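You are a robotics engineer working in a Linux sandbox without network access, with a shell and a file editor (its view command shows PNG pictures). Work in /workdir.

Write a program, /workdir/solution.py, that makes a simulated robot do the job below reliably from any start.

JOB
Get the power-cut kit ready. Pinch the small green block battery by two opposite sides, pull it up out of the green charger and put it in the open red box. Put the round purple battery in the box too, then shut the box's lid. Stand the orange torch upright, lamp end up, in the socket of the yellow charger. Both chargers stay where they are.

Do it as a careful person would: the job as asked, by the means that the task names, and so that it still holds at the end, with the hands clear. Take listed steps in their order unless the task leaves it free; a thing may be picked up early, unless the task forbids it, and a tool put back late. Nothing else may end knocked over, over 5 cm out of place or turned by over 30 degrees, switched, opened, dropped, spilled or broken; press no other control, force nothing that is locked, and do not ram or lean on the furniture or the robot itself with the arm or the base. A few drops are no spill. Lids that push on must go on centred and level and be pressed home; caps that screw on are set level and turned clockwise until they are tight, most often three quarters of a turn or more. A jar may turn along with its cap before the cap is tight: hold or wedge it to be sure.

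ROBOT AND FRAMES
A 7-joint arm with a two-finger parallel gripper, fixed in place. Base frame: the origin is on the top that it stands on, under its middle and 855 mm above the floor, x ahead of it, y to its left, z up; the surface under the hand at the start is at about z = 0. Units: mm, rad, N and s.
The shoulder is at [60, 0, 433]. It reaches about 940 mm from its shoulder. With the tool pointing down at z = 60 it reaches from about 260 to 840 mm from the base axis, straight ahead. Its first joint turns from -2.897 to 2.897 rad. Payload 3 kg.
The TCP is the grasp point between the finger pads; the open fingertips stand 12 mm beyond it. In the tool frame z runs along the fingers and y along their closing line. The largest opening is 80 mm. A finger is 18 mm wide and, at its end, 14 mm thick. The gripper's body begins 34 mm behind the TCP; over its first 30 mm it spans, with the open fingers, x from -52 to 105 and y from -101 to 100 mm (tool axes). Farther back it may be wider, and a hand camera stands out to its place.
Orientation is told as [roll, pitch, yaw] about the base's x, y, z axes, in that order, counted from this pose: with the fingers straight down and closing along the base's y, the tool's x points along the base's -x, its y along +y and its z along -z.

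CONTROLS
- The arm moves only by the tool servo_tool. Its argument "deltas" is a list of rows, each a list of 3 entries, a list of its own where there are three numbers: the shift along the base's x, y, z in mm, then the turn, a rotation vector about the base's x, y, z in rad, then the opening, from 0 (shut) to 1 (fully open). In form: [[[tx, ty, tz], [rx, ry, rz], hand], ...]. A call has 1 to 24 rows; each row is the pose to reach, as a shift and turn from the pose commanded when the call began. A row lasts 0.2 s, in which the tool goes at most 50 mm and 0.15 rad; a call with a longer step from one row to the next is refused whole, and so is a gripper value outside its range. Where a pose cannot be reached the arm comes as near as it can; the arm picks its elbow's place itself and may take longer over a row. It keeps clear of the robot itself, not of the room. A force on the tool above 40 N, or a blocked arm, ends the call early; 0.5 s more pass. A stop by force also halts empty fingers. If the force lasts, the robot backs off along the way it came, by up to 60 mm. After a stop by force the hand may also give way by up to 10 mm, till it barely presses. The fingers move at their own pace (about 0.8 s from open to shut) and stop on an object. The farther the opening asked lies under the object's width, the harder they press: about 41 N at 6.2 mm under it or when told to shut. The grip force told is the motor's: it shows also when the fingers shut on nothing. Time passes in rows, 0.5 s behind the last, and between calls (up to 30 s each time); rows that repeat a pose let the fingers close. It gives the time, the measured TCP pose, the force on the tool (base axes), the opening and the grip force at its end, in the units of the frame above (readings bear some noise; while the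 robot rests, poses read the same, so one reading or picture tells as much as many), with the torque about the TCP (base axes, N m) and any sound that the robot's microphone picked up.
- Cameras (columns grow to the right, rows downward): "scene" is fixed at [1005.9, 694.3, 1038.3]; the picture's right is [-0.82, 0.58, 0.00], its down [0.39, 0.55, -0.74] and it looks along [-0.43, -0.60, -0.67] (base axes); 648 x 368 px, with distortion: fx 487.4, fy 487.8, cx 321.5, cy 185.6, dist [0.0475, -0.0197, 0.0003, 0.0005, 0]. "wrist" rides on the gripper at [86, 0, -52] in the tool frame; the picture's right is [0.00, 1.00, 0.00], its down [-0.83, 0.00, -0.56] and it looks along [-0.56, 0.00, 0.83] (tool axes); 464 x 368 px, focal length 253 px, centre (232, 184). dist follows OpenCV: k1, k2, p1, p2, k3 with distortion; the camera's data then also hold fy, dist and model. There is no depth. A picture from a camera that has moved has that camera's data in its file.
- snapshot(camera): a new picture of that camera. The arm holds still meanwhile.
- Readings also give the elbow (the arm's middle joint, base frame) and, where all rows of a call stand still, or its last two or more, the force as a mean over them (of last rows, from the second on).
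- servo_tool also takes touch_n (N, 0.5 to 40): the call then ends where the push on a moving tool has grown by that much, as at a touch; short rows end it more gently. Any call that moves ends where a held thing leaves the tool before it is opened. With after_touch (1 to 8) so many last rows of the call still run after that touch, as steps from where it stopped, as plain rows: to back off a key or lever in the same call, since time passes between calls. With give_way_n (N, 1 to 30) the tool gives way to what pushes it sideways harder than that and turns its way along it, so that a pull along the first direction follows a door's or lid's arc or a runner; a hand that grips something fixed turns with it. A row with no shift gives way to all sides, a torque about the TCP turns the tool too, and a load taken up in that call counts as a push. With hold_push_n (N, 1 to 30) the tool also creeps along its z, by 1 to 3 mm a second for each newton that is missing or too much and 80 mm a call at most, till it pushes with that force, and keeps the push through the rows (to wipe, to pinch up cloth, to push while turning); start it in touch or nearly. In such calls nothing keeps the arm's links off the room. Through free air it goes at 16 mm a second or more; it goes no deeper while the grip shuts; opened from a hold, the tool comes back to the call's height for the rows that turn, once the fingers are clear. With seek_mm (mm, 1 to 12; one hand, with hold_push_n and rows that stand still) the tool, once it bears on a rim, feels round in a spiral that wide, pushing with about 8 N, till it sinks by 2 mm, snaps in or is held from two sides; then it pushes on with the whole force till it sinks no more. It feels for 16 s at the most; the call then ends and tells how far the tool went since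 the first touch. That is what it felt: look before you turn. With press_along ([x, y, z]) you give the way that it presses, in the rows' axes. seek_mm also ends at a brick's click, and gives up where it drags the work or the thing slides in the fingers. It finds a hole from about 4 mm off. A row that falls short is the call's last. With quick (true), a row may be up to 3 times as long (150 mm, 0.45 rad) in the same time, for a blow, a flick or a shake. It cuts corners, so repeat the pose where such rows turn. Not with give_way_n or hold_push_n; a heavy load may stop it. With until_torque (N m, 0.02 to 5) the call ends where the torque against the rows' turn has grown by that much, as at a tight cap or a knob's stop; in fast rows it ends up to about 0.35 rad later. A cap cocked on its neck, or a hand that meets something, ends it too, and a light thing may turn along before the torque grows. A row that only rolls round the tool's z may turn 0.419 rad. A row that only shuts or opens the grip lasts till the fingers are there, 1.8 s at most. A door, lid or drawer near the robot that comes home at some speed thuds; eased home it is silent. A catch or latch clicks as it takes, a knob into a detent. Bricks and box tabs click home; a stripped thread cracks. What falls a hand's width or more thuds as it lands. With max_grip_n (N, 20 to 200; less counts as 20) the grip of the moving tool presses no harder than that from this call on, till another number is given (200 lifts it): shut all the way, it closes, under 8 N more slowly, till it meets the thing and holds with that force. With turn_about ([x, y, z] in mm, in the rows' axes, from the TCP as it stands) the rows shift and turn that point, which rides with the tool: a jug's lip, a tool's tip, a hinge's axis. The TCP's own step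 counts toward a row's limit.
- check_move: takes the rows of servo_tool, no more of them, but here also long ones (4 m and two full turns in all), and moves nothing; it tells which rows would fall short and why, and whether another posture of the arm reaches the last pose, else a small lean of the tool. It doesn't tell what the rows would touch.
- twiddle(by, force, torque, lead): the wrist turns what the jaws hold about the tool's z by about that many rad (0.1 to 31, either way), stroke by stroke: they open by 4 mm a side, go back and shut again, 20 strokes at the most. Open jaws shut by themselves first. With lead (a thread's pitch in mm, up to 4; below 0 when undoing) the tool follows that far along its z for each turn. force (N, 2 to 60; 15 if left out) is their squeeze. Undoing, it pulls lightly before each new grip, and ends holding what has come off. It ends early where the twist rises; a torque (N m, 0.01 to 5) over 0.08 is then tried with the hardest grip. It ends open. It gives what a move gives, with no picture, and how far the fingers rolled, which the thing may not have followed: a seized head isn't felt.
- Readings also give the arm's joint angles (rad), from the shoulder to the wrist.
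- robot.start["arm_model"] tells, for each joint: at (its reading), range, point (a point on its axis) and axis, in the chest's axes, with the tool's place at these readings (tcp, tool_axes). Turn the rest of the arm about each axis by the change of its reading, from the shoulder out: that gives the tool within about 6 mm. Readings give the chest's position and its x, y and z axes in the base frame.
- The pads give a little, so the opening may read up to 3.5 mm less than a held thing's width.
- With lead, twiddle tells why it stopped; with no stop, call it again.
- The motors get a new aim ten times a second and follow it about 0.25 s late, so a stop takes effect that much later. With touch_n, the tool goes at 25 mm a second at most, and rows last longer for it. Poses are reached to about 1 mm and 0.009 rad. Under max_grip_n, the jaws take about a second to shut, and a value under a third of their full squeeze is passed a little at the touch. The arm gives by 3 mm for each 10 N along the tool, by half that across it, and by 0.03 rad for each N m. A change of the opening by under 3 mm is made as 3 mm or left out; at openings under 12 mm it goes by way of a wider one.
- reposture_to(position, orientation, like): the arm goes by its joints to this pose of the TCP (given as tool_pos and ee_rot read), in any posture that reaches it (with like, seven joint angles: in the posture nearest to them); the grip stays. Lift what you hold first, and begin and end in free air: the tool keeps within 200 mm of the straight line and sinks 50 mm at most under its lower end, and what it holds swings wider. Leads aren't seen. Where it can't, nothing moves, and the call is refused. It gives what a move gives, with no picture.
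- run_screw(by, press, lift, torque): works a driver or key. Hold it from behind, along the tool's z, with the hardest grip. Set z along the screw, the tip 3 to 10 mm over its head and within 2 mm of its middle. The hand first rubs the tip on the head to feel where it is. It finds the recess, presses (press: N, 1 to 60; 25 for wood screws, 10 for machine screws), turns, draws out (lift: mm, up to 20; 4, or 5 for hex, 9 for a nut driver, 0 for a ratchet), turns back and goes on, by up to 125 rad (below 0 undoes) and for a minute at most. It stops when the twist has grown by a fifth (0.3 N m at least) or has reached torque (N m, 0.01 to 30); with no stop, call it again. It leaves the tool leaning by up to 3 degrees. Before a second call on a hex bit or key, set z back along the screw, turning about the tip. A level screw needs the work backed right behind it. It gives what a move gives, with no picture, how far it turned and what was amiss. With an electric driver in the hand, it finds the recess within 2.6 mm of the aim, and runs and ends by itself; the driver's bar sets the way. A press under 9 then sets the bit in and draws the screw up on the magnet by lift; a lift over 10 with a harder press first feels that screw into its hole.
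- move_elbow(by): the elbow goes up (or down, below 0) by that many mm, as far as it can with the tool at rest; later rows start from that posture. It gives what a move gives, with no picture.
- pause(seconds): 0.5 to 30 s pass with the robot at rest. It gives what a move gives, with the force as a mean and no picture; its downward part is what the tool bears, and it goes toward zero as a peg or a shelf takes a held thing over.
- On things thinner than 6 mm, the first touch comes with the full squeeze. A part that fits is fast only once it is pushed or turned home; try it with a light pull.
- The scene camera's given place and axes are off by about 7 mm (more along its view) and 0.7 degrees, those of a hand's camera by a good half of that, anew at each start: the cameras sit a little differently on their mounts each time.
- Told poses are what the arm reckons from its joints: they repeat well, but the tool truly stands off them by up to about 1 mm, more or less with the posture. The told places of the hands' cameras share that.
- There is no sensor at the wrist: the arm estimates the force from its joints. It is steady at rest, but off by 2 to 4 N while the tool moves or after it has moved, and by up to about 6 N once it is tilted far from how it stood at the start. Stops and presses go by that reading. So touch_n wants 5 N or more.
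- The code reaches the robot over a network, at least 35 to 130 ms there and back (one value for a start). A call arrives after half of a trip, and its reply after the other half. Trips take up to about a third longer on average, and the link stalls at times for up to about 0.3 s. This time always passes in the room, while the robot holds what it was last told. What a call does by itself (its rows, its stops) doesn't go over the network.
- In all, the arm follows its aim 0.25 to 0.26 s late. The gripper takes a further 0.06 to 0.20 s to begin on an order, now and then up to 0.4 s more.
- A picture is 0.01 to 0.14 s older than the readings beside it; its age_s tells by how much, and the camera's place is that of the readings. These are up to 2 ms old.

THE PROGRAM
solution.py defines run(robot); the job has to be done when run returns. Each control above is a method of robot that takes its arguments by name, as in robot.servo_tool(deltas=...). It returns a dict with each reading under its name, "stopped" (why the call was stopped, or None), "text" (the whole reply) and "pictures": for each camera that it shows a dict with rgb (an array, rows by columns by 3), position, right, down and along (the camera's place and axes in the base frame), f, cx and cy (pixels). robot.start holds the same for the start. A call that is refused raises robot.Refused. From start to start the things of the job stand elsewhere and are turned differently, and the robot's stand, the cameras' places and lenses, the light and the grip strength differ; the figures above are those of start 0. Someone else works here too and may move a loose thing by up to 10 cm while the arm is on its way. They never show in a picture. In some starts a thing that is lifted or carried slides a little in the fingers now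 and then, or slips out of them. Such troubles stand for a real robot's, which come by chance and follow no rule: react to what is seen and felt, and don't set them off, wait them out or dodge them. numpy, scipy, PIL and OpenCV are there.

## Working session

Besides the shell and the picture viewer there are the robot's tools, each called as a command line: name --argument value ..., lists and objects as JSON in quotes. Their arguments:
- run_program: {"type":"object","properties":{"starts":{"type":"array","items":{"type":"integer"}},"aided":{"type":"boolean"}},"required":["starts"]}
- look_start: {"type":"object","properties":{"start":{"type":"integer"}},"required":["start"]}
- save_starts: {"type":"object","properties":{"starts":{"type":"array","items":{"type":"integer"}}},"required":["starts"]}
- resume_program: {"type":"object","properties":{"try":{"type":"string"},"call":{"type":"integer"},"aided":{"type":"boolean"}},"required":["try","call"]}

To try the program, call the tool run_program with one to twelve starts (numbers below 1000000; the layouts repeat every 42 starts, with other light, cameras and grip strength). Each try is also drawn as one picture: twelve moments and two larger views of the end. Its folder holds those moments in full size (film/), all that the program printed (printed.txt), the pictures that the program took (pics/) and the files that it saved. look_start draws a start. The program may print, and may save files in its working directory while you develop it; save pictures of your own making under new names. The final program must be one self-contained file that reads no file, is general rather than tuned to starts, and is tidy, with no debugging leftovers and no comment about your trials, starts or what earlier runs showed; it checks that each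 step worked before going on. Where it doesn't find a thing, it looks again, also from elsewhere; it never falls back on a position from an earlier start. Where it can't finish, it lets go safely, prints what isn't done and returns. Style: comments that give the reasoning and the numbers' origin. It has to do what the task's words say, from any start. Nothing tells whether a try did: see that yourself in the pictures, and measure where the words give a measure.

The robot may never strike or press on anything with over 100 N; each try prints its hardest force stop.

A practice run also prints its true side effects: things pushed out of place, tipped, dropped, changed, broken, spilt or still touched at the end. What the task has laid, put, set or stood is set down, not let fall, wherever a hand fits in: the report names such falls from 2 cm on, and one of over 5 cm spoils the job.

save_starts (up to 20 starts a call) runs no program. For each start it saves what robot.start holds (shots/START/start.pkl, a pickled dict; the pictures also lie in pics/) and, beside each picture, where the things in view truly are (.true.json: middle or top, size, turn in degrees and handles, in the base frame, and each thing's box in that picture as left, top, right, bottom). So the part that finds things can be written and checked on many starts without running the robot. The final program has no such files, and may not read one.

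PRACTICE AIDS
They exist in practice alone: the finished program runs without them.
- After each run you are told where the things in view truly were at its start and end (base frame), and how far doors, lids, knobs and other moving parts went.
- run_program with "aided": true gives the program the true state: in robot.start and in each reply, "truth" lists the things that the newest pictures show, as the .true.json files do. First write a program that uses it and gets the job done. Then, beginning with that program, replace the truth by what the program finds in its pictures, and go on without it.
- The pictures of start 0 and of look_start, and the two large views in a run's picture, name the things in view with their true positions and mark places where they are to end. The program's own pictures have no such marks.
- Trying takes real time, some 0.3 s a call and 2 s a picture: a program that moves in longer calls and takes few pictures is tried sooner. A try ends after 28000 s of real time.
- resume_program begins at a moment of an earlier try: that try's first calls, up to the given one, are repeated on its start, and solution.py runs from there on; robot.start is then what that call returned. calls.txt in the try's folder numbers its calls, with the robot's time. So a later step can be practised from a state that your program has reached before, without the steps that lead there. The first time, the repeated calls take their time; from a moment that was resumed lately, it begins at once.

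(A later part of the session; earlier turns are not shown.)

```bash
cd /workdir; ls; cat build.sh; wc -l src/*.py dev/*.py
```

```text
build.sh
dev
pics
runs
shots
solution.py
src
start0
#!/bin/sh
# dev only: concatenates the parts; "./build.sh dev" appends the practice hooks
cd /workdir
cat src/p0_head.py src/p1_shapes.py src/p2_vision.py src/p3_arm.py src/p4_world.py src/p5_job.py > dev/prog.py
if [ "$1" = dev ]; then cat dev/prog.py dev/hooks.py $2 > solution.py; elif [ "$1" = final ]; then cp dev/prog.py solution.py; fi
    47 src/p0_head.py
   181 src/p1_shapes.py
   255 src/p2_vision.py
   351 src/p3_arm.py
   171 src/p4_world.py
   308 src/p5_job.py
    35 dev/col.py
     8 dev/common.py
   158 dev/fake.py
    34 dev/fitns.py
    71 dev/hooks.py
    44 dev/kin.py
    39 dev/lib0.py
    39 dev/lib1.py
  1313 dev/prog.py
    10 dev/t_contact.py
    64 dev/t_dims.py
    38 dev/t_dims2.py
    18 dev/t_find.py
    16 dev/t_mask.py
    19 dev/t_room.py
  3219 total
```

```bash
cd /workdir; cat src/p0_head.py src/p1_shapes.py
```

```text
"""Get the power-cut kit ready: both batteries into the box, lid shut, torch into its charger.

Each thing is found by fitting its known shape to its coloured outline in the pictures. Every move
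is first traced with a model of the arm against the things and the room, since the arm does not
keep clear of them by itself. Each step looks, acts and checks, and begins anew if the check fails.

Lengths are in mm, angles in rad. A tool pose is (x, y, z, roll, pitch, yaw) as the robot reads it,
with the yaw unwrapped, so that a straight line between two poses respects the last joint's range.
"""
import itertools

import cv2
import numpy as np
from scipy.ndimage import map_coordinates
from scipy.optimize import least_squares
from scipy.spatial.transform import Rotation

PI = np.pi
UP = np.array([0.0, 0.0, 1.0])


def turn(axis, angle):
    """Rotation matrix about axis 0, 1 or 2; an array of angles gives an array of matrices."""
    cos, sin = np.cos(angle), np.sin(angle)
    i, j = (axis + 1) % 3, (axis + 2) % 3
    matrix = np.zeros(np.shape(angle) + (3, 3))
    matrix[..., axis, axis] = 1
    matrix[..., i, i] = matrix[..., j, j] = cos
    matrix[..., j, i], matrix[..., i, j] = sin, -sin
    return matrix


def heading(angle):
    return np.array([np.cos(angle), np.sin(angle), 0.0])


def wrap(angle):
    return (angle + PI) % (2 * PI) - PI


def placed(points, x, y, yaw, z=0.0):
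    return np.asarray(points, float) @ turn(2, yaw).T + [x, y, z]


def local(points, x, y, yaw):
    return (np.asarray(points, float) - [x, y, 0]) @ turn(2, yaw)


# ------------------------------------------------------------------------------------ shapes
# Sizes are measured on the things in close-up pictures, and by touch.

BOX_FLOOR = 4.5            # top of the box's floor
HINGE = np.array([0.0, 71.0, 45.0])  # in the box's frame: x along the hinge, y toward it
LID_TOP = 30.0             # the lid's outer face above the hinge; shut, it lies at z = 75
SOCKET_FLOOR = 13.0        # of both chargers
SOCKET_RIM = 34.0
CHARGER_SPACING = 240.0    # from the green charger's slot to the yellow one's socket


def lathe(*profile):
    """Corner points of a body of revolution about z, from (radius, z) pairs."""
    angles = np.arange(24) * PI / 12
    return np.vstack([np.c_[r * np.cos(angles), r * np.sin(angles), np.full(24, z)]
                      for r, z in profile])


def slab(half_x, y0, y1, corner, *levels):
    """Corner points of a block with round corners, from (z, inset) pairs."""
    centres = [(half_x - corner, y1 - corner), (corner - half_x, y1 - corner),
               (corner - half_x, y0 + corner), (half_x - corner, y0 + corner)]
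    return np.array([np.array([x, y, z]) + (corner - inset) * heading((k + step / 4) * PI / 2)
                     for k, (x, y) in enumerate(centres)
                     for z, inset in levels for step in range(5)])


class Solid:
    """An obstacle: the box from `low` to `high`, its x-y section grown by `radius`."""

    def __init__(self, name, low, high, radius=0.0, margin=6.0):
        self.name, self.radius, self.margin = name, radius, margin
        self.centre, self.half = np.add(high, low) / 2, np.subtract(high, low) / 2
        self.axes = np.eye(3)

    def moved(self, axes, shift, doubt=0.0):
        """The solid turned and shifted, and grown by a doubt of its place on the table."""
        half = self.half + doubt * np.linalg.norm((axes @ self.axes)[:2], axis=0)
        solid = Solid(self.name, -half, half, self.radius, self.margin)
        solid.centre, solid.axes = axes @ self.centre + shift, axes @ self.axes
        return solid


class Shape:
    """A thing in its own frame: convex parts of its colour, parts of another colour that may
    cover them, solids to keep clear of, and balls (z, radius) that enclose it when carried."""

    def __init__(self, colour, parts, solids, covers=(), balls=()):
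        self.colour, self.parts, self.solids = colour, parts, solids
        self.covers, self.balls = covers, balls


class Stance:
    """A way for a shape to rest: tipped by `axes` and shifted by `shift`. `turns` is how many yaws
    are tried to find it, 0 where yaw makes no difference. `grips` lists how it can be pinched."""

    def __init__(self, name, shape, turns, axes=np.eye(3), shift=(0, 0, 0), grips=()):
        self.name, self.shape, self.turns, self.grips = name, shape, turns, grips
        self.axes, self.shift = axes, np.array(shift, float)


class Grip:
    """A pinch across `width`, with the hand turned by `yaw` from the thing's yaw and at `along` on
    its x axis. The thing's top is at `top`, and stands out by `reach` toward the palm's sides."""

    def __init__(self, yaw, width, top, reach, along=0.0):
        self.yaw, self.width, self.top, self.reach, self.along = yaw, width, top, reach, along


class Thing:
    """A thing as last seen: its stance and place, the level it rests on and the place's doubt."""

    def __init__(self, stance, x, y, yaw, floor=0.0, doubt=2.0):
        self.stance, self.shape = stance, stance.shape
        self.x, self.y, self.yaw, self.floor, self.doubt = x, y, yaw, floor, doubt
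        self.place = np.array([x, y, floor])
        self.axes = turn(2, yaw) @ stance.axes
        self.origin = placed(stance.shift, x, y, yaw, floor)

    def at(self, point):
        """A point of the thing's level frame, in the base frame."""
        return placed(point, self.x, self.y, self.yaw, self.floor)

    def parts(self):
        return [part @ self.axes.T + self.origin for part in self.shape.parts]

    def covers(self):
        return [part @ self.axes.T + self.origin for part in self.shape.covers]

    def solids(self):
        return [solid.moved(self.axes, self.origin, self.doubt) for solid in self.shape.solids]


def box_shape(lid_angle):
    """The lunch box, 210 x 138 x 43, with its lid open by that angle. Both halves are hollow."""
    def walls(name, y, z0, z1, margin):
        return [Solid(name, (x0, y + y0, z0), (x1, y + y1, z1), margin=margin)
                for x0, x1, y0, y1 in ((-105, 105, -71, -65), (-105, 105, 65, 69),
                                       (-105, -101, -69, 69), (101, 105, -69, 69))]

    swing = turn(0, -lid_angle)
    lid = slab(105, -140, -2, 25, (2, 0), (21, 1), (LID_TOP, 12)) @ swing.T + HINGE
    lid_solids = walls("lid", -71, 0, LID_TOP - 4, 5)
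    lid_solids.append(Solid("lid", (-97, -132, 22), (97, -10, LID_TOP), margin=5))
    return Shape("red", [slab(105, -69, 69, 25, (0, 6), (43, 0)), lid],
                 walls("box", 0, 0, 43, 2) + [solid.moved(swing, HINGE) for solid in lid_solids])


def charger_shape(colour, half_x, half_y, extra=()):
    """A socket round the origin and, toward +y and away from the wall, a lower panel with lamps."""
    socket = slab(half_x, -half_y, half_y, 1.5, (0, 0), (SOCKET_RIM, 0))
    panel = slab(29.5, half_y + 1, half_y + 34, 2.5, (0, 0), (21.5, 0))
    return Shape(colour, [socket, panel, *extra],
                 [Solid(colour, part.min(0), part.max(0)) for part in (socket, panel)])


BLOCK = Shape("green", [slab(13, -8.5, 8.5, 1.5, (-24.5, 0), (21, 0))],
              [Solid("block", (-13, -8.5, -24.5), (13, 8.5, 24.5), margin=1)],
              balls=[(-13, 18), (10, 18)])
CELL = Shape("purple", [lathe((16, -29.5), (16, 12))],
             [Solid("cell", (0, 0, -29.5), (0, 0, 29.5), 16, margin=2)],
             covers=[lathe((16, 12), (16, 28))], balls=[(-16, 19), (0, 18), (16, 19)])
TORCH = Shape("orange", [lathe((14, 0), (16, 2), (16, 124))],
              [Solid("torch", (0, 0, 0), (0, 0, 124), 17, margin=8),
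               Solid("torch", (0, 0, 124), (0, 0, 172), 26, margin=8)],
              covers=[lathe((16, 124), (26, 151), (26, 172))],
              balls=[(11, 19), (38, 19), (66, 19), (94, 19), (122, 22), (152, 30)])
LAMPS = {"green": [(-6.9, 33.2, 23.5), (6.9, 33.2, 23.5)],
         "yellow": [(-6.9, 41.6, 23.5), (6.9, 41.6, 23.5)]}

# The room, from the green charger's slot: x toward the yellow charger, y away from the wall.
ROOM = Stance("fixed", Shape(None, [], [
    Solid("cabinet", (-432, -190, 335), (32, -8, 620)),
    *[Solid("cabinet", (x - 11, -8, 364), (x + 11, 16, 590))  # the drawers' knobs
      for x in (-31, -144, -257, -370)],
    Solid("wall", (-900, -400, 0), (900, -190, 1200)),
    Solid("plugs", (-105, -190, 0), (-55, -147, 150)),
    Solid("plugs", (135, -190, 0), (185, -147, 150)),
    Solid("iron", (-600, -190, 0), (-330, 20, 150))]), 0)
TABLE_LOW, TABLE_HIGH = np.array([-330, -175]), np.array([355, 380])
# What is known in the base frame: the table's top, and the robot's stand, pole and column.
STAND = [Solid("table", (-1500, -1500, -100), (1500, 1500, 0), margin=4),
         Solid("stand", (-200, -160, 0), (150, 160, 100)),
         Solid("stand", (-165, 135, 0), (-165, 135, 1500), 28),
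         Solid("stand", (60, 0, 0), (60, 0, 300), 100)]

ALL_ROUND = np.arange(24) * PI / 12


def both_ways(yaw, *sizes):
    return [Grip(yaw, *sizes), Grip(yaw + PI, *sizes)]


LAID = turn(1, PI / 2)  # the own z axis along x
BLOCK_UP = Stance("standing", BLOCK, 4, shift=(0, 0, 24.5),
                  grips=both_ways(PI / 2, 26, 49, 8.5) + both_ways(0, 17, 49, 13))
TORCH_UP = Stance("standing", TORCH, 0, grips=[Grip(yaw, 52, 172, 26) for yaw in ALL_ROUND])
GREEN_EMPTY = Stance("empty", charger_shape("green", 24.7, 20.2), 8)
STANCES = {
    "green": [Stance("loaded", charger_shape("green", 24.7, 20.2, [
        BLOCK.parts[0] + (24.5 + SOCKET_FLOOR) * UP]), 8)],
    "yellow": [Stance("empty", charger_shape("yellow", 28.5, 28.5), 8)],
    # The lid's weight holds it open down to about 72 degrees; below that it swings shut.
    "box": [Stance("open", box_shape(np.radians(105)), 16), Stance("down", box_shape(0), 16),
            Stance("raised", box_shape(np.radians(85)), 16)],
    "block": [BLOCK_UP,
              Stance("flat", BLOCK, 6, LAID @ turn(2, PI / 2), (0, 0, 8.5),
                     both_ways(0, 26, 17, 24.5) + both_ways(PI / 2, 49, 17, 13)),
              Stance("on edge", BLOCK, 6, LAID, (0, 0, 13), both_ways(0, 17, 26, 24.5))],
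    "cell": [Stance("lying", CELL, 12, LAID, (0, 0, 16),
                    both_ways(0, 32, 32, 29.5) + both_ways(0, 32, 32, 29.5, 14)
                    + both_ways(0, 32, 32, 29.5, -14) + both_ways(PI / 2, 59, 32, 16))]
            + [Stance("standing", CELL, 0, axes, (0, 0, 29.5),
                      [Grip(yaw, 32, 59, 16) for yaw in ALL_ROUND])
               for axes in (np.eye(3), turn(0, PI))],
    # Lying, the torch rests on its foot and its head's rim, 10 mm wider and 151 mm farther along.
    "torch": [TORCH_UP, Stance("lying", TORCH, 16, turn(1, PI / 2 - 10 / 151), (-86, 0, 16),
                               both_ways(0, 32, 38, 30, 10))],
}
```

```bash
cd /workdir; cat src/p2_vision.py
```

```text
# ---------------------------------------------------------------------------------- pictures

def colour_masks(rgb):
    """Masks by hue (degrees), saturation and value. The wood has hue 24..30 and saturation under
    0.8. Orange and yellow both redden in shade, so the line between them goes with the value."""
    hsv = cv2.cvtColor(cv2.GaussianBlur(rgb.astype(np.float32) / 255, (0, 0), 0.7),
                       cv2.COLOR_RGB2HSV)
    hue, sat, val = (hsv[..., 0] + 120) % 360 - 120, hsv[..., 1], hsv[..., 2]
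    below_yellow = hue < 14 + 17 * val
    masks = {
        "red": (hue > -9) & (hue < 9.5) & (sat > 0.42) & (val > 0.03),
        "orange": (hue > 8) & below_yellow & (sat > 0.79) & (val > 0.2)
                  & ((hue < 22) | (val > 0.6)),
        "yellow": ~below_yellow & (hue < 58) & (val > 0.22)
                  & ((sat > 0.9) | ((hue > 35) & (sat > 0.6))),
        "purple": (hue > -85) & (hue < -9) & (sat > 0.28) & (val > 0.04),
        "green": (hue > 70) & (hue < 150) & (sat > 0.25) & (val > 0.035),
        "grey": (sat < 0.36) | (val < 0.12),
    }
    # The torch's shaded foot reads as red: a warm patch that is mostly orange is all orange.
    warm = masks["red"] | masks["orange"]
    count, labels = cv2.connectedComponents(warm.astype(np.uint8))
    orange = np.bincount(labels[masks["orange"]], minlength=count) > np.bincount(labels.ravel()) / 2
    masks["orange"] |= orange[labels]
    masks["red"] &= ~orange[labels]
    speck = np.ones((3, 3), np.uint8)
    return {name: cv2.morphologyEx(mask.astype(np.uint8), cv2.MORPH_OPEN, speck)
            for name, mask in masks.items()}


class View:
    """A picture and its camera. `mount` is the camera's error on its mount: a shift and a rotation
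    vector in the camera's own axes, shared by all pictures of that camera."""

    def __init__(self, picture, mount, doubt):
        self.mount, self.doubt = mount, doubt
        self.focal = np.array([picture["f"], picture.get("fy", picture["f"])])
        self.centre = np.array([picture["cx"], picture["cy"]]) - 0.5  # to pixel indices
        self.rgb = np.ascontiguousarray(picture["rgb"])
        if "dist" in picture:
            lens = np.array([[self.focal[0], 0, self.centre[0]],
                             [0, self.focal[1], self.centre[1]], [0, 0, 1]])
            self.rgb = cv2.undistort(self.rgb, lens, np.asarray(picture["dist"], float))
        self.size = np.array(self.rgb.shape[1::-1])
        self.told_place = np.asarray(picture["position"], float)
        self.told_axes = np.array([picture["right"], picture["down"], picture["along"]], float).T
        self.masks = colour_masks(self.rgb)

    def frame(self):
        return (self.told_place + self.told_axes @ self.mount[:3],
                self.told_axes @ cv2.Rodrigues(self.mount[3:])[0])

    def project(self, points):
        place, axes = self.frame()
        seen = (np.asarray(points, float) - place) @ axes
        return self.centre + self.focal * seen[..., :2] / np.maximum(seen[..., 2:], 10)

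    def on_level(self, pixel, z):
        """Where a pixel's ray meets the level z, or None if it does not point down."""
        place, axes = self.frame()
        ray = axes @ np.append((np.asarray(pixel) - self.centre) / self.focal, 1)
        return place + ray * (z - place[2]) / ray[2] if ray[2] < -0.1 else None

    def shows(self, pixels, border=3):
        return ((pixels >= border) & (pixels < self.size - 1 - border)).all(-1)

    def blobs(self, colour, without=()):
        """The patches of a colour outside the parts `without`, largest first. A gap of a few
        pixels, as a highlight makes, does not split a patch."""
        gap = np.ones((5, 5), np.uint8)
        mask = self.masks[colour] & (1 - cv2.dilate(self.paint(without), gap))
        count, labels = cv2.connectedComponents(cv2.dilate(mask, gap))
        areas = np.bincount(labels[mask > 0], minlength=count)
        return [((labels == k) & (mask > 0)).astype(np.uint8)
                for k in np.argsort(-areas)[:25] if areas[k] >= 20]

    def outline(self, blob, most=160):
        """Points of a blob's outer edge, each moved along its normal to where the colour is half
        way from inside to outside, which is good to a fraction of a pixel."""
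        blob = cv2.morphologyEx(blob, cv2.MORPH_CLOSE, np.ones((3, 3), np.uint8))
        edge = np.vstack(cv2.findContours(blob, cv2.RETR_EXTERNAL, cv2.CHAIN_APPROX_NONE)[0])[:, 0]
        edge = edge[self.shows(edge)]
        edge = edge[::len(edge) // most + 1]
        soft = cv2.GaussianBlur(blob.astype(np.float32), (0, 0), 1.5)
        x, y = edge.T
        out = np.stack([soft[y, x - 1] - soft[y, x + 1], soft[y - 1, x] - soft[y + 1, x]], 1)
        out /= np.linalg.norm(out, axis=1, keepdims=True) + 1e-9
        across = edge[:, None] + out[:, None] * np.linspace(-2, 3, 11)[:, None]
        colours = np.stack([map_coordinates(self.rgb[..., k], [across[..., 1], across[..., 0]],
                                            float, order=1, mode="nearest") for k in range(3)], -1)
        step = colours[:, :1] - colours[:, -1:]
        inside = ((colours - colours[:, -1:]) * step).sum(-1) / ((step ** 2).sum(-1) + 1)
        return edge + out * (-2.25 + 0.5 * np.clip(inside, 0, 1).sum(1))[:, None]

    def hull(self, points):
        pixels = self.project(points)
        return pixels[cv2.convexHull(pixels.astype(np.float32), returnPoints=False)[:, 0]]

    def distance(self, pixels, parts):
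        """Signed distance in px from pixels to the silhouette of convex parts, below 0 inside."""
        nearest = np.full(len(pixels), 1e3)
        for part in parts:
            hull = self.hull(part)
            side = np.roll(hull, -1, 0) - hull
            out = side[:, ::-1] * [1, -1] / (np.linalg.norm(side, axis=1, keepdims=True) + 1e-9)
            nearest = np.minimum(nearest, (pixels @ out.T - (hull * out).sum(1)).max(1))
        return nearest

    def paint(self, parts):
        mask = np.zeros(self.rgb.shape[:2], np.uint8)
        for part in parts:
            corners = np.clip(self.hull(part), -2e4, 2e4)
            cv2.fillConvexPoly(mask, np.round(corners * 8).astype(np.int32), 1, shift=3)
        return mask

    def hiding(self, parts, covers):
        """Those covers that lie before the coloured part."""
        place = self.frame()[0]
        return [cover for cover in covers if np.linalg.norm(cover.mean(0) - place)
                < np.linalg.norm(parts[0].mean(0) - place)]

    def misfit(self, edge, parts, covers):
        """How far outline points lie off what shows of the coloured parts, in px."""
        return np.maximum(self.distance(edge, parts),
                          -self.distance(edge, self.hiding(parts, covers)))

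    def silhouette(self, thing):
        parts = thing.parts()
        return self.paint(parts) & (1 - self.paint(self.hiding(parts, thing.covers())))

    def lamps(self, name, charger):
        """Pixels of a charger's two lamps, which burn out to white in a green glow, or None."""
        expected = self.project(charger.at(LAMPS[name]))
        spacing = np.linalg.norm(expected[1] - expected[0])
        if spacing < 8 or not self.shows(expected, spacing).all():
            return None
        corner = np.maximum(expected.mean(0) - 2 * spacing, 0).astype(int)
        patch = self.rgb[corner[1]:, corner[0]:][:int(4 * spacing), :int(4 * spacing)].astype(float)
        white = np.clip(patch.min(2) - 90, 0, 90) * (patch[..., 1] >= patch[..., 0] - 5)
        count, labels = cv2.connectedComponents((white > 0).astype(np.uint8))
        if count < 2:
            return None
        mass = np.bincount(labels.ravel(), white.ravel())
        rows, columns = np.nonzero((mass > 0.4 * mass.max())[labels])
        weight, pixels = white[rows, columns], np.c_[columns, rows] + corner
        side = (pixels - np.average(pixels, 0, weight)) @ (expected[1] - expected[0]) > 0
        if side.all() or not side.any():
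            return None
        seen = np.array([np.average(pixels[half], 0, weight[half]) for half in (~side, side)])
        whole = np.linalg.norm(seen[1] - seen[0] - expected[1] + expected[0]) < 0.15 * spacing
        return seen if whole else None


def settle(misfit, guess, spread, scales=(8, 5, 3, 2, 1.4, 1, 0.8, 0.8)):
    """Robust least squares about a guess with the given spread. The scale of what still counts as
    an inlier shrinks from round to round; points inside a silhouette, which shade and things in
    front produce, are given up sooner than points outside."""
    guess, spread = np.asarray(guess, float), np.asarray(spread, float)
    change = np.zeros(len(guess))
    for scale in scales:
        values = guess + change * spread
        off = misfit(values)
        slopes = np.stack([misfit(values + step) - off for step in np.diag(spread) / 200], 1) * 200
        weights = 1 / (1 + (off / np.where(off > 0, 1.5 * scale, scale)) ** 2)
        change -= np.linalg.solve((slopes.T * weights) @ slopes + np.eye(len(guess)),
                                  (slopes.T * weights) @ off + change)
    return guess + change * spread


def overlap(blob, silhouette):
    """Shares of the blob that the silhouette explains, and of the silhouette that it fills."""
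    common = np.count_nonzero(blob & silhouette)
    return common / np.count_nonzero(blob), common / max(np.count_nonzero(silhouette), 1)


def judge(view, blob, edge, thing):
    """How well a thing fits a blob, up to 1 and 0 for a poor fit, and the share of it that shows."""
    parts, silhouette = thing.parts(), view.silhouette(thing)
    explained, filled = overlap(blob, silhouette)
    on_edge = np.mean(np.abs(view.misfit(edge, parts, thing.covers())) < 1.5)
    if explained < 0.85 or filled < 0.5 or on_edge < 0.5:
        return 0.0, 0.0
    score = explained * filled ** 0.5 * on_edge
    # Only the silver or black end tells which way a round thing lies.
    end = view.paint(thing.covers()) > silhouette
    if end.any() and thing.stance.turns:
        score *= 0.6 + 0.4 * min(1.0, 2 * view.masks["grey"][end].mean())
    return score, filled * view.shows(view.project(np.vstack(parts))).mean()


def fit(view, blob, guess, floor_at):
    """(score, share that shows, thing) for a thing fitted to a blob from a guess."""
    def misfit(values):
        thing = Thing(guess.stance, *values, floor)
        return view.misfit(edge, thing.parts(), thing.covers())

    edge, floor, values = view.outline(blob), None, [guess.x, guess.y, guess.yaw]
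    for _ in range(2):
        if floor != floor_at(values[:2]):
            floor = floor_at(values[:2])
            values = settle(misfit, values, [20, 20, 0.4])
    thing = Thing(guess.stance, *values[:2], values[2] if guess.stance.turns else 0.0, floor)
    score, share = judge(view, blob, edge, thing)
    # The camera's own doubt, a pixel's size at the thing, and more for what is hidden or cut off.
    pixel = np.linalg.norm(thing.place - view.told_place) / view.focal[0]
    thing.doubt = view.doubt + pixel + 30 * max(0.0, 0.75 - share)
    return score, share, thing


def guesses(view, blob, stance, possible):
    """(overlap, thing) for each yaw of a stance, set so that its silhouette centres on the blob."""
    level = np.vstack(Thing(stance, 0, 0, 0).parts())[:, 2].mean()
    spot = view.on_level(np.argwhere(blob).mean(0)[::-1], level)
    if spot is None:
        return
    for yaw in np.arange(max(stance.turns, 1)) * 2 * PI / max(stance.turns, 1):
        if stance.shape is BLOCK:
            yaw /= 2  # half a turn leaves it the same
        thing = Thing(stance, *spot[:2], yaw)
        if not possible(thing):
            continue
        for _ in range(2):
            moments = cv2.moments(view.silhouette(thing), True)
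            if not 0.5 < moments["m00"] / np.count_nonzero(blob) < 4:
                return
            drawn = view.on_level(np.array([moments["m10"], moments["m01"]]) / moments["m00"], level)
            if drawn is None:
                return
            thing = Thing(stance, *(thing.place + spot - drawn)[:2], yaw)
        yield np.prod(overlap(blob, view.silhouette(thing))), thing


def find(view, stances, known, possible, floor_at, without=()):
    """The best fit in a picture of a thing in any of its stances at a possible place, or None.

    A glimpse confirms a thing at its known place, a new place takes half of it in view, and a new
    stance most of it. Where it still fits well at its known place, nothing else is tried."""
    usual = known.stance if known else stances[0]
    best, best_score = None, 0.0
    for blob in view.blobs(usual.shape.colour, without):
        if known and overlap(blob, view.silhouette(known))[0] > 0.5:
            score, share, thing = fit(view, blob, known, floor_at)
            if score > 0.75 and share > 0.2:
                return thing
            if 1.1 * score > best_score and share > 0.2:
                best, best_score = thing, 1.1 * score
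        tries = sorted((guess for stance in stances for guess in guesses(view, blob, stance, possible)),
                       key=lambda guess: -guess[0] - 0.1 * (guess[1].stance is usual))
        for guess in [guess for match, guess in tries[:6] if match > 0.25]:
            score, share, thing = fit(view, blob, guess, floor_at)
            score *= share > 0.45 if thing.stance is usual else 0.9 * (share > 0.7)
            if score > best_score and possible(thing):
                best, best_score = thing, score
    return best
```

```bash
cd /workdir; cat src/p3_arm.py
```

```text
# --------------------------------------------------------------------------------------- arm

# From each joint to the next, the last to the TCP, as robot.start["arm_model"] gives them with all
# joints at zero. The joints turn about z and y by turns.
LINKS = np.array([(60, 0, 433), (0, 0, 0), (0, 0, 0), (82.5, 0, 316), (-82.5, 0, 384), (0, 0, 0),
                  (-88, 0, 0), (0, 0, 207)])
# The joints' ranges less 0.1 rad. The elbow also stays 0.3 rad short of its full stretch at 0.47.
JOINTS_LOW = np.array([-2.76, -1.62, -2.76, 0.77, -2.76, -0.47, -3.54])
JOINTS_HIGH = np.array([2.76, 1.62, 2.76, 2.94, 2.76, 3.02, 1.97])
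CAMERA = np.array([86.0, 0.0, -52.0])  # in the tool's frame
CAMERA_TILT = 0.594                    # the pitch at which the camera looks straight down
FULL_OPENING = 80.0
COMFORT = 25.0                         # room beyond a solid's margin that is kept where it can be


def beads(link, first, last, count):
    """Balls (link, x, y, z, radius) in a row."""
    return [(link, *ball) for ball in np.linspace(first, last, count)]


# Balls that enclose the arm, fitted to its outline in the scene camera. Link 7 is the hand.
ARM_BALLS = np.array(
    beads(2, (0, 0, 150, 64), (0, 0, 250, 64), 3) + beads(3, (0, -55, 0, 60), (0, 55, 0, 60), 4)
    + beads(3, (-60, 0, 60, 62), (-82, 0, 160, 60), 3)
    + beads(4, (0, 20, -200, 57), (0, 80, -130, 42), 3)
    + beads(4, (0, 85, -100, 40), (0, 85, -40, 47), 3) + beads(4, (0, 0, 0, 55), (0, 78, 0, 57), 3)
    + beads(5, (-44, 0, 0, 52), (-88, 0, 0, 50), 2)
    + beads(5, (-88, 0, -38, 50), (-88, 0, 66, 47), 5)
    + beads(7, (0, 0, -122, 46), (0, -62, -126, 31), 3)
    + beads(7, (0, 45, -116, 20), (0, 80, -104, 24), 2)
    + beads(7, (0, -76, -80, 28), (0, 73, -80, 28), 7)
    + beads(7, (0, -83, -54, 20), (0, 81, -54, 20), 10)
    + beads(7, (-41, -9, -53, 14), (-41, 9, -53, 14), 2) + [(7, -33, 0, -78, 26)]
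    + beads(7, (92, 0, -60, 23), (40, 0, -105, 19), 3))
# The same for a finger (x, y, z, radius), with y from its pad's face.
FINGER_BALLS = np.array([(0, 7, 3, 10), (0, 9, -10, 12), (0, 12, -24, 14)], float)


def tool_axes(poses):
    return (turn(2, poses[..., 5]) @ turn(1, poses[..., 4]) @ turn(0, poses[..., 3])) * [-1, 1, -1]


def pose_at(position, roll, pitch, yaw):
    """A pose, with the yaw taken within the span that the last joint allows at this bearing."""
    middle = np.arctan2(position[1], position[0] - LINKS[0, 0]) + PI / 4
    return np.array([*position, roll, pitch, middle + wrap(yaw - middle)])


def shifted(pose, shift):
    return pose + np.append(shift, [0, 0, 0])


def effort(change):
    """The length of a move, with a turn counted as on a lever of 300 mm."""
    return np.maximum(np.linalg.norm(change[..., :3], axis=-1),
                      300 * np.linalg.norm(change[..., 3:], axis=-1))


def link_frames(joints):
    """Origins and axes of the seven links and the tool, for an array of postures."""
    origins, frames = [], []
    origin, axes = 0.0, np.broadcast_to(np.eye(3), joints.shape[:-1] + (3, 3))
    for k, link in enumerate(LINKS):
        origin = origin + axes @ link
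        if k < 7:
            axes = axes @ turn(2 - k % 2, joints[..., k])
        origins.append(origin)
        frames.append(axes)
    return np.stack(origins, -2), np.stack(frames, -3)


def reach(joints, poses, rounds=2):
    """Postures near the given ones with the tool at the poses, and whether it gets there.
    The controller moves the joints as little as it can, and so does this."""
    wanted = tool_axes(poses)
    for _ in range(rounds):
        origins, axes = link_frames(joints)
        spins = np.stack([axes[..., k, :, 2 - k % 2] for k in range(7)], -2)
        levers = np.cross(spins, origins[..., 7:, :] - origins[..., :7, :]) / 300
        slopes = np.concatenate([levers, spins], -1)
        miss = np.concatenate([(poses[..., :3] - origins[..., 7, :]) / 300,
                               np.cross(axes[..., 7, :, :], wanted, axis=-2).sum(-1) / 2], -1)
        weights = np.linalg.solve(slopes.swapaxes(-1, -2) @ slopes + 1e-4 * np.eye(6),
                                  miss[..., None])
        joints = joints + np.clip((slopes @ weights)[..., 0], -0.4, 0.4)
    return joints, np.abs(miss).max(-1) < 0.03


def trace(joints, paths, step):
    """The postures that the arm passes on paths of straight legs, and which paths it can keep to."""
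    joints = np.broadcast_to(joints, (len(paths), 7))
    postures, kept = [joints], np.ones(len(paths), bool)
    for start, end in zip(paths.swapaxes(0, 1), paths.swapaxes(0, 1)[1:]):
        for poses in np.linspace(start, end, int(effort(end - start).max() / step) + 2)[1:]:
            joints, reached = reach(joints, poses)
            postures.append(joints)
            kept &= reached
    return np.stack(postures, 1), kept


def swivels(joints, poses):
    """Each posture, then four to either side of it with the elbow swung round and the tool still."""
    family = [reach(joints, poses, 4)[0]]
    for side in (-1, 1):
        joints, nudge = family[0], side * np.array([1.0, 0, -1, 0, 0, 0, 0])
        for _ in range(4):
            nudge = 0.35 * nudge / (np.linalg.norm(nudge, axis=-1, keepdims=True) + 1e-9)
            family.append(reach(joints + nudge, poses, 3)[0])
            joints, nudge = family[-1], family[-1] - joints
    return np.stack(family, 1)


def gaps(solid, centres, radii):
    """How much more than its margin each ball keeps from a solid."""
    beyond = np.abs((centres - solid.centre) @ solid.axes) - solid.half

    def corner(a, b):
        return np.hypot(np.maximum(a, 0), np.maximum(b, 0)) + np.minimum(np.maximum(a, b), 0)

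    return (corner(corner(beyond[..., 0], beyond[..., 1]) - solid.radius, beyond[..., 2])
            - radii - solid.margin)


class Setback(Exception):
    """Something did not go as planned, and the step has to take stock and go on from there."""


class NoWay(Setback):
    """The arm cannot get there as things stand."""


class Load:
    """A thing in the hand: the width it was taken at and, in the tool's frame, its axes, its origin
    and the direction `up` that is to be vertical when it is set down."""

    def __init__(self, name, thing, pose, width):
        self.name, self.stance, self.shape, self.width = name, thing.stance, thing.shape, width
        axes = tool_axes(pose)
        self.axes, self.origin = axes.T @ thing.axes, (thing.origin - pose[:3]) @ axes
        self.up = UP @ axes

    def thing(self, pose):
        axes = tool_axes(pose)
        return Thing(Stance("held", self.shape, 0, axes @ self.axes, pose[:3] + axes @ self.origin),
                     0, 0, 0)

    def bottom(self, pose):
        thing = self.thing(pose)
        return np.vstack(thing.parts() + thing.covers())[:, 2].min()

    def resting_pose(self, spot, yaw, lean=0.0):
        """The tool's pose at which the load rests on a spot, level or with that much more pitch."""
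        x, y, z = self.up * [-1, 1, -1]
        pose = np.array([0, 0, 0, np.arctan2(y, z), np.arctan2(-x, np.hypot(y, z)) + lean, yaw])
        foot = np.append(self.thing(pose).origin[:2], self.bottom(pose))
        return pose_at(spot - foot, *pose[3:])

    def balls(self):
        return [(*(self.origin + z * self.axes[:, 2]), radius) for z, radius in self.shape.balls]


class Arm:
    """The robot's state as last read, and the moves that change it."""

    def __init__(self, robot):
        self.robot, self.pose, self.load = robot, np.zeros(6), None
        self.read(robot.start)
        self.opening = FULL_OPENING

    def read(self, reply):
        angles = self.pose[3:] + wrap(np.array(reply["ee_rot"]) - self.pose[3:])
        self.pose = np.append(reply["tool_pos"], angles)
        self.joints = np.array(reply["joint angles"], float)
        self.width, self.force = reply["gripper_width"], np.array(reply["wrist_force"], float)
        self.reply = reply

    def call(self, control, **arguments):
        """Makes a move. Tells whether it ended at a touch that was asked for."""
        try:
            self.read(control(**arguments))
        except self.robot.Refused as refusal:
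            raise Setback(f"a move was refused: {refusal}") from None
        stop = self.reply["stopped"] or ""
        if self.load and ("left the tool" in stop or self.width < self.load.width / 2):
            name, self.load = self.load.name, None
            raise Setback(f"the {name} has slipped out of the fingers")
        touched = "as much as was asked" in stop
        if stop and not touched:
            raise Setback(stop)
        return touched

    def send(self, poses, **guards):
        turns = Rotation.from_matrix(tool_axes(poses) @ tool_axes(self.pose).T).as_rotvec()
        rows = [[(pose[:3] - self.pose[:3]).tolist(), by.tolist(), self.opening / FULL_OPENING]
                for pose, by in zip(poses, turns)]
        return self.call(self.robot.servo_tool, deltas=rows, **guards)

    def swivel(self, posture):
        self.call(self.robot.reposture_to, position=self.pose[:3].tolist(),
                  orientation=wrap(self.pose[3:]).tolist(), like=posture.tolist())

    def go(self, target, stride=None, **guards):
        """Straight to a pose by `stride` mm a row, easing in and out; slower with a load, so that
        it falls nearly straight if it slips. Tells whether it ended at a touch."""
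        stride = stride or (18 if self.load else 36)
        for left in range(int(effort(target - self.pose) / stride / 21) + 1, 0, -1):
            change = (target - self.pose) / left
            count = min(int(effort(change) / stride) + 3, 24)
            speeds = np.minimum(np.minimum(np.arange(count), np.arange(count)[::-1]) + 1, 3)
            if self.send(self.pose + np.outer(np.cumsum(speeds) / speeds.sum(), change), **guards):
                return True
        return False

    def feel(self, target, force=7.0):
        """Slowly toward a pose until something is touched. The force reading wanders by up to 4 N,
        so 7 N is about the least that tells a touch."""
        return self.go(target, 4, touch_n=force)

    def set_fingers(self, opening):
        self.opening = float(np.clip(opening, 0, FULL_OPENING))
        if self.opening:
            self.load = None
        self.send(np.array([self.pose] * 2))


class Planner:
    """Chooses among ways to do something, and finds a free route to where that way begins.

    A way is a short path of poses that is laid out to fit the hand to its `target`. On it the
    fingers and the load may touch the solids named in `touching`."""

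    def __init__(self, arm, solids, opening, target=None, touching=()):
        self.arm, self.solids, self.target, self.touching = arm, solids, target, touching
        loose = [(7, x, side * (opening / 2 + y), z, radius)
                 for side in (-1, 1) for x, y, z, radius in FINGER_BALLS]
        loose += [(7, *ball) for ball in arm.load.balls()] if arm.load else []
        self.balls = np.vstack([ARM_BALLS, loose])
        self.random = np.random.default_rng(0)
        # Where the arm already stands closer than it should, it only must not come closer still.
        centres = self.centres(arm.joints)
        self.credit = [np.maximum(2 - gaps(solid, centres, self.balls[:, 4]), 0)
                       for solid in solids]

    def centres(self, joints):
        origins, axes = link_frames(joints)
        links = self.balls[:, 0].astype(int)
        return origins[..., links, :] + (axes[..., links, :, :] @ self.balls[:, 1:4, None])[..., 0]

    def room(self, postures, working):
        """For each named obstacle nearby, its least gap to the arm in each posture."""
        centres = self.centres(postures)
        low, high = centres.min((0, 1)), centres.max((0, 1))
        sweep = self.balls[:, 4] + np.linalg.norm(high - low, axis=1) / 2
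        least = {}
        for solid, credit in zip(self.solids, self.credit):
            near = gaps(solid, (low + high) / 2, sweep) < COMFORT
            if working and solid.name in self.touching:
                near[len(ARM_BALLS):] = False
            if working and solid.name == self.target:
                near &= self.balls[:, 0] < 7
            if near.any():
                gap = gaps(solid, centres[..., near, :], self.balls[near, 4])
                gap = (gap if working else gap + credit[near]).min(-1)
                least[solid.name] = np.minimum(least.get(solid.name, gap), gap)
        return least

    def strain(self, postures, kept, working):
        """For each row of postures a cost for tight places and for joints near their limits, which
        is infinite where the arm cannot go."""
        def squeeze(share):
            tight = np.maximum(1 - share, 0) ** 2
            return np.where(share.min(1) >= 0, tight.max(1) + tight.mean(1), np.inf)

        leeway = np.minimum(postures - np.minimum(JOINTS_LOW, self.arm.joints - 0.02),
                            np.maximum(JOINTS_HIGH, self.arm.joints + 0.02) - postures).min(-1)
        costs = np.where(kept, squeeze(leeway / 0.3), np.inf)
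        able = np.isfinite(costs)
        if able.any():
            for name, gap in self.room(postures[able], working).items():
                costs[able] += squeeze(gap / COMFORT) * (0.5 if name in ("table", "box") else 2)
        return costs

    def routes(self, goal, spread):
        """Paths of three legs to a goal: straight, up and over, and by random detours."""
        start = self.arm.pose
        routes = [[start, start, goal, goal], [start, goal, goal, goal]]
        for lift in (0, 25, 50, 90, 140, 200):
            level = max(start[2], goal[2]) + lift
            first, last = (shifted(pose, (level - pose[2]) * UP) for pose in (start, goal))
            routes += [[start, first, last, goal], [start, first, goal, goal],
                       [start, start, last, goal], [start, last, goal, goal]]
        while len(routes) < 80:
            vias = []
            for share, twist in np.sort(self.random.uniform(-0.4, 1.4, (2, 2)).clip(0, 1), 0):
                via = start + (goal - start) * np.repeat([share, twist], 3)
                offset = spread * self.random.normal(size=3)
                via[:3] += offset[0], offset[1], abs(offset[2]) * self.random.choice([-0.4, 0.3, 1])
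                vias.append(via)
            routes.append([start, *vias, goal])
        return np.array(routes)

    def route(self, way, posture, spread):
        """The best free route to a way, as poses (6 numbers) to go to and postures (7) to swivel
        to, or None. If a posture is wanted at the way's start, the rest of the route is traced
        backward from it, and the elbow swivels after the first leg to join the two."""
        arm, routes = self.arm, self.routes(way[0], spread)
        head, kept = trace(arm.joints, routes[:, :2], 24)
        if posture is None:
            tail, rest_kept = trace(head[:, -1], routes[:, 1:], 24)
            bridge = head[:, :0]
        else:
            tail, rest_kept = trace(posture, routes[:, :0:-1], 24)
            tail = tail[:, ::-1]
            bridge, joined = reach(np.linspace(head[:, -1], tail[:, 0], 9, axis=1)[:, 1:],
                                   routes[:, 1:2], 4)
            kept &= joined.all(1) & (np.abs(np.diff(bridge, axis=1)).max((1, 2)) < 0.4)
        cost = self.strain(np.concatenate([head, bridge, tail], 1), kept & rest_kept, False)
        cost += self.strain(*trace(tail[:, -1], np.tile(way, (len(routes), 1, 1)), 12), True)
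        legs = effort(np.diff(routes, axis=1))
        cost += (legs + 40 * (legs > 0)).sum(1) / 500
        if arm.load:  # carried low, so that it does not fall far if it slips
            cost += (legs * (routes[:, 1:, 2] + routes[:, :-1, 2]) / 2).sum(1) / 30000
        best = cost.argmin()
        if np.isinf(cost[best]):
            return None
        # A swivel goes straight in the joints, so the tool stays in place only over short steps.
        steps, last = [routes[best, 1]] if legs[best, 0] else [], head[best, -1]
        for k, posture in enumerate(bridge[best]):
            if k == 7 or np.abs(bridge[best, k + 1] - last).max() > 0.5:
                steps.append(posture)
                last = posture
        return steps + list(routes[best, 2:][legs[best, 1:] > 0])

    def choose(self, ways, costs):
        """The index of the best way that the arm can get to and follow, and the route there."""
        arm, ways = self.arm, np.array(ways)
        straight = np.stack([np.tile(arm.pose, (len(ways), 1)), ways[:, 0]], 1)
        postures = swivels(trace(arm.joints, straight, 40)[0][:, -1], ways[:, 0])
        ways = np.concatenate([ways[:, :1], ways], 1)
        strain = self.strain(*trace(postures.reshape(-1, 7), ways.repeat(9, 0), 15), True)
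        costs = (strain.reshape(-1, 9) + [0, 0.3, 0.4, 0.5, 0.6, 0.3, 0.4, 0.5, 0.6]
                 + (costs + effort(ways[:, 0] - arm.pose) / 1000)[:, None])
        order = [k for k in np.argsort(costs.min(1))[:8] if np.isfinite(costs[k].min())]
        for spread, k in itertools.product((60, 130), order):
            for swivel in np.argsort(costs[k])[:2]:
                if np.isfinite(costs[k, swivel]):
                    route = self.route(ways[k], postures[k, swivel] if swivel else None, spread)
                    if route is not None:
                        return k, route
        raise NoWay("the arm finds no free way")
```

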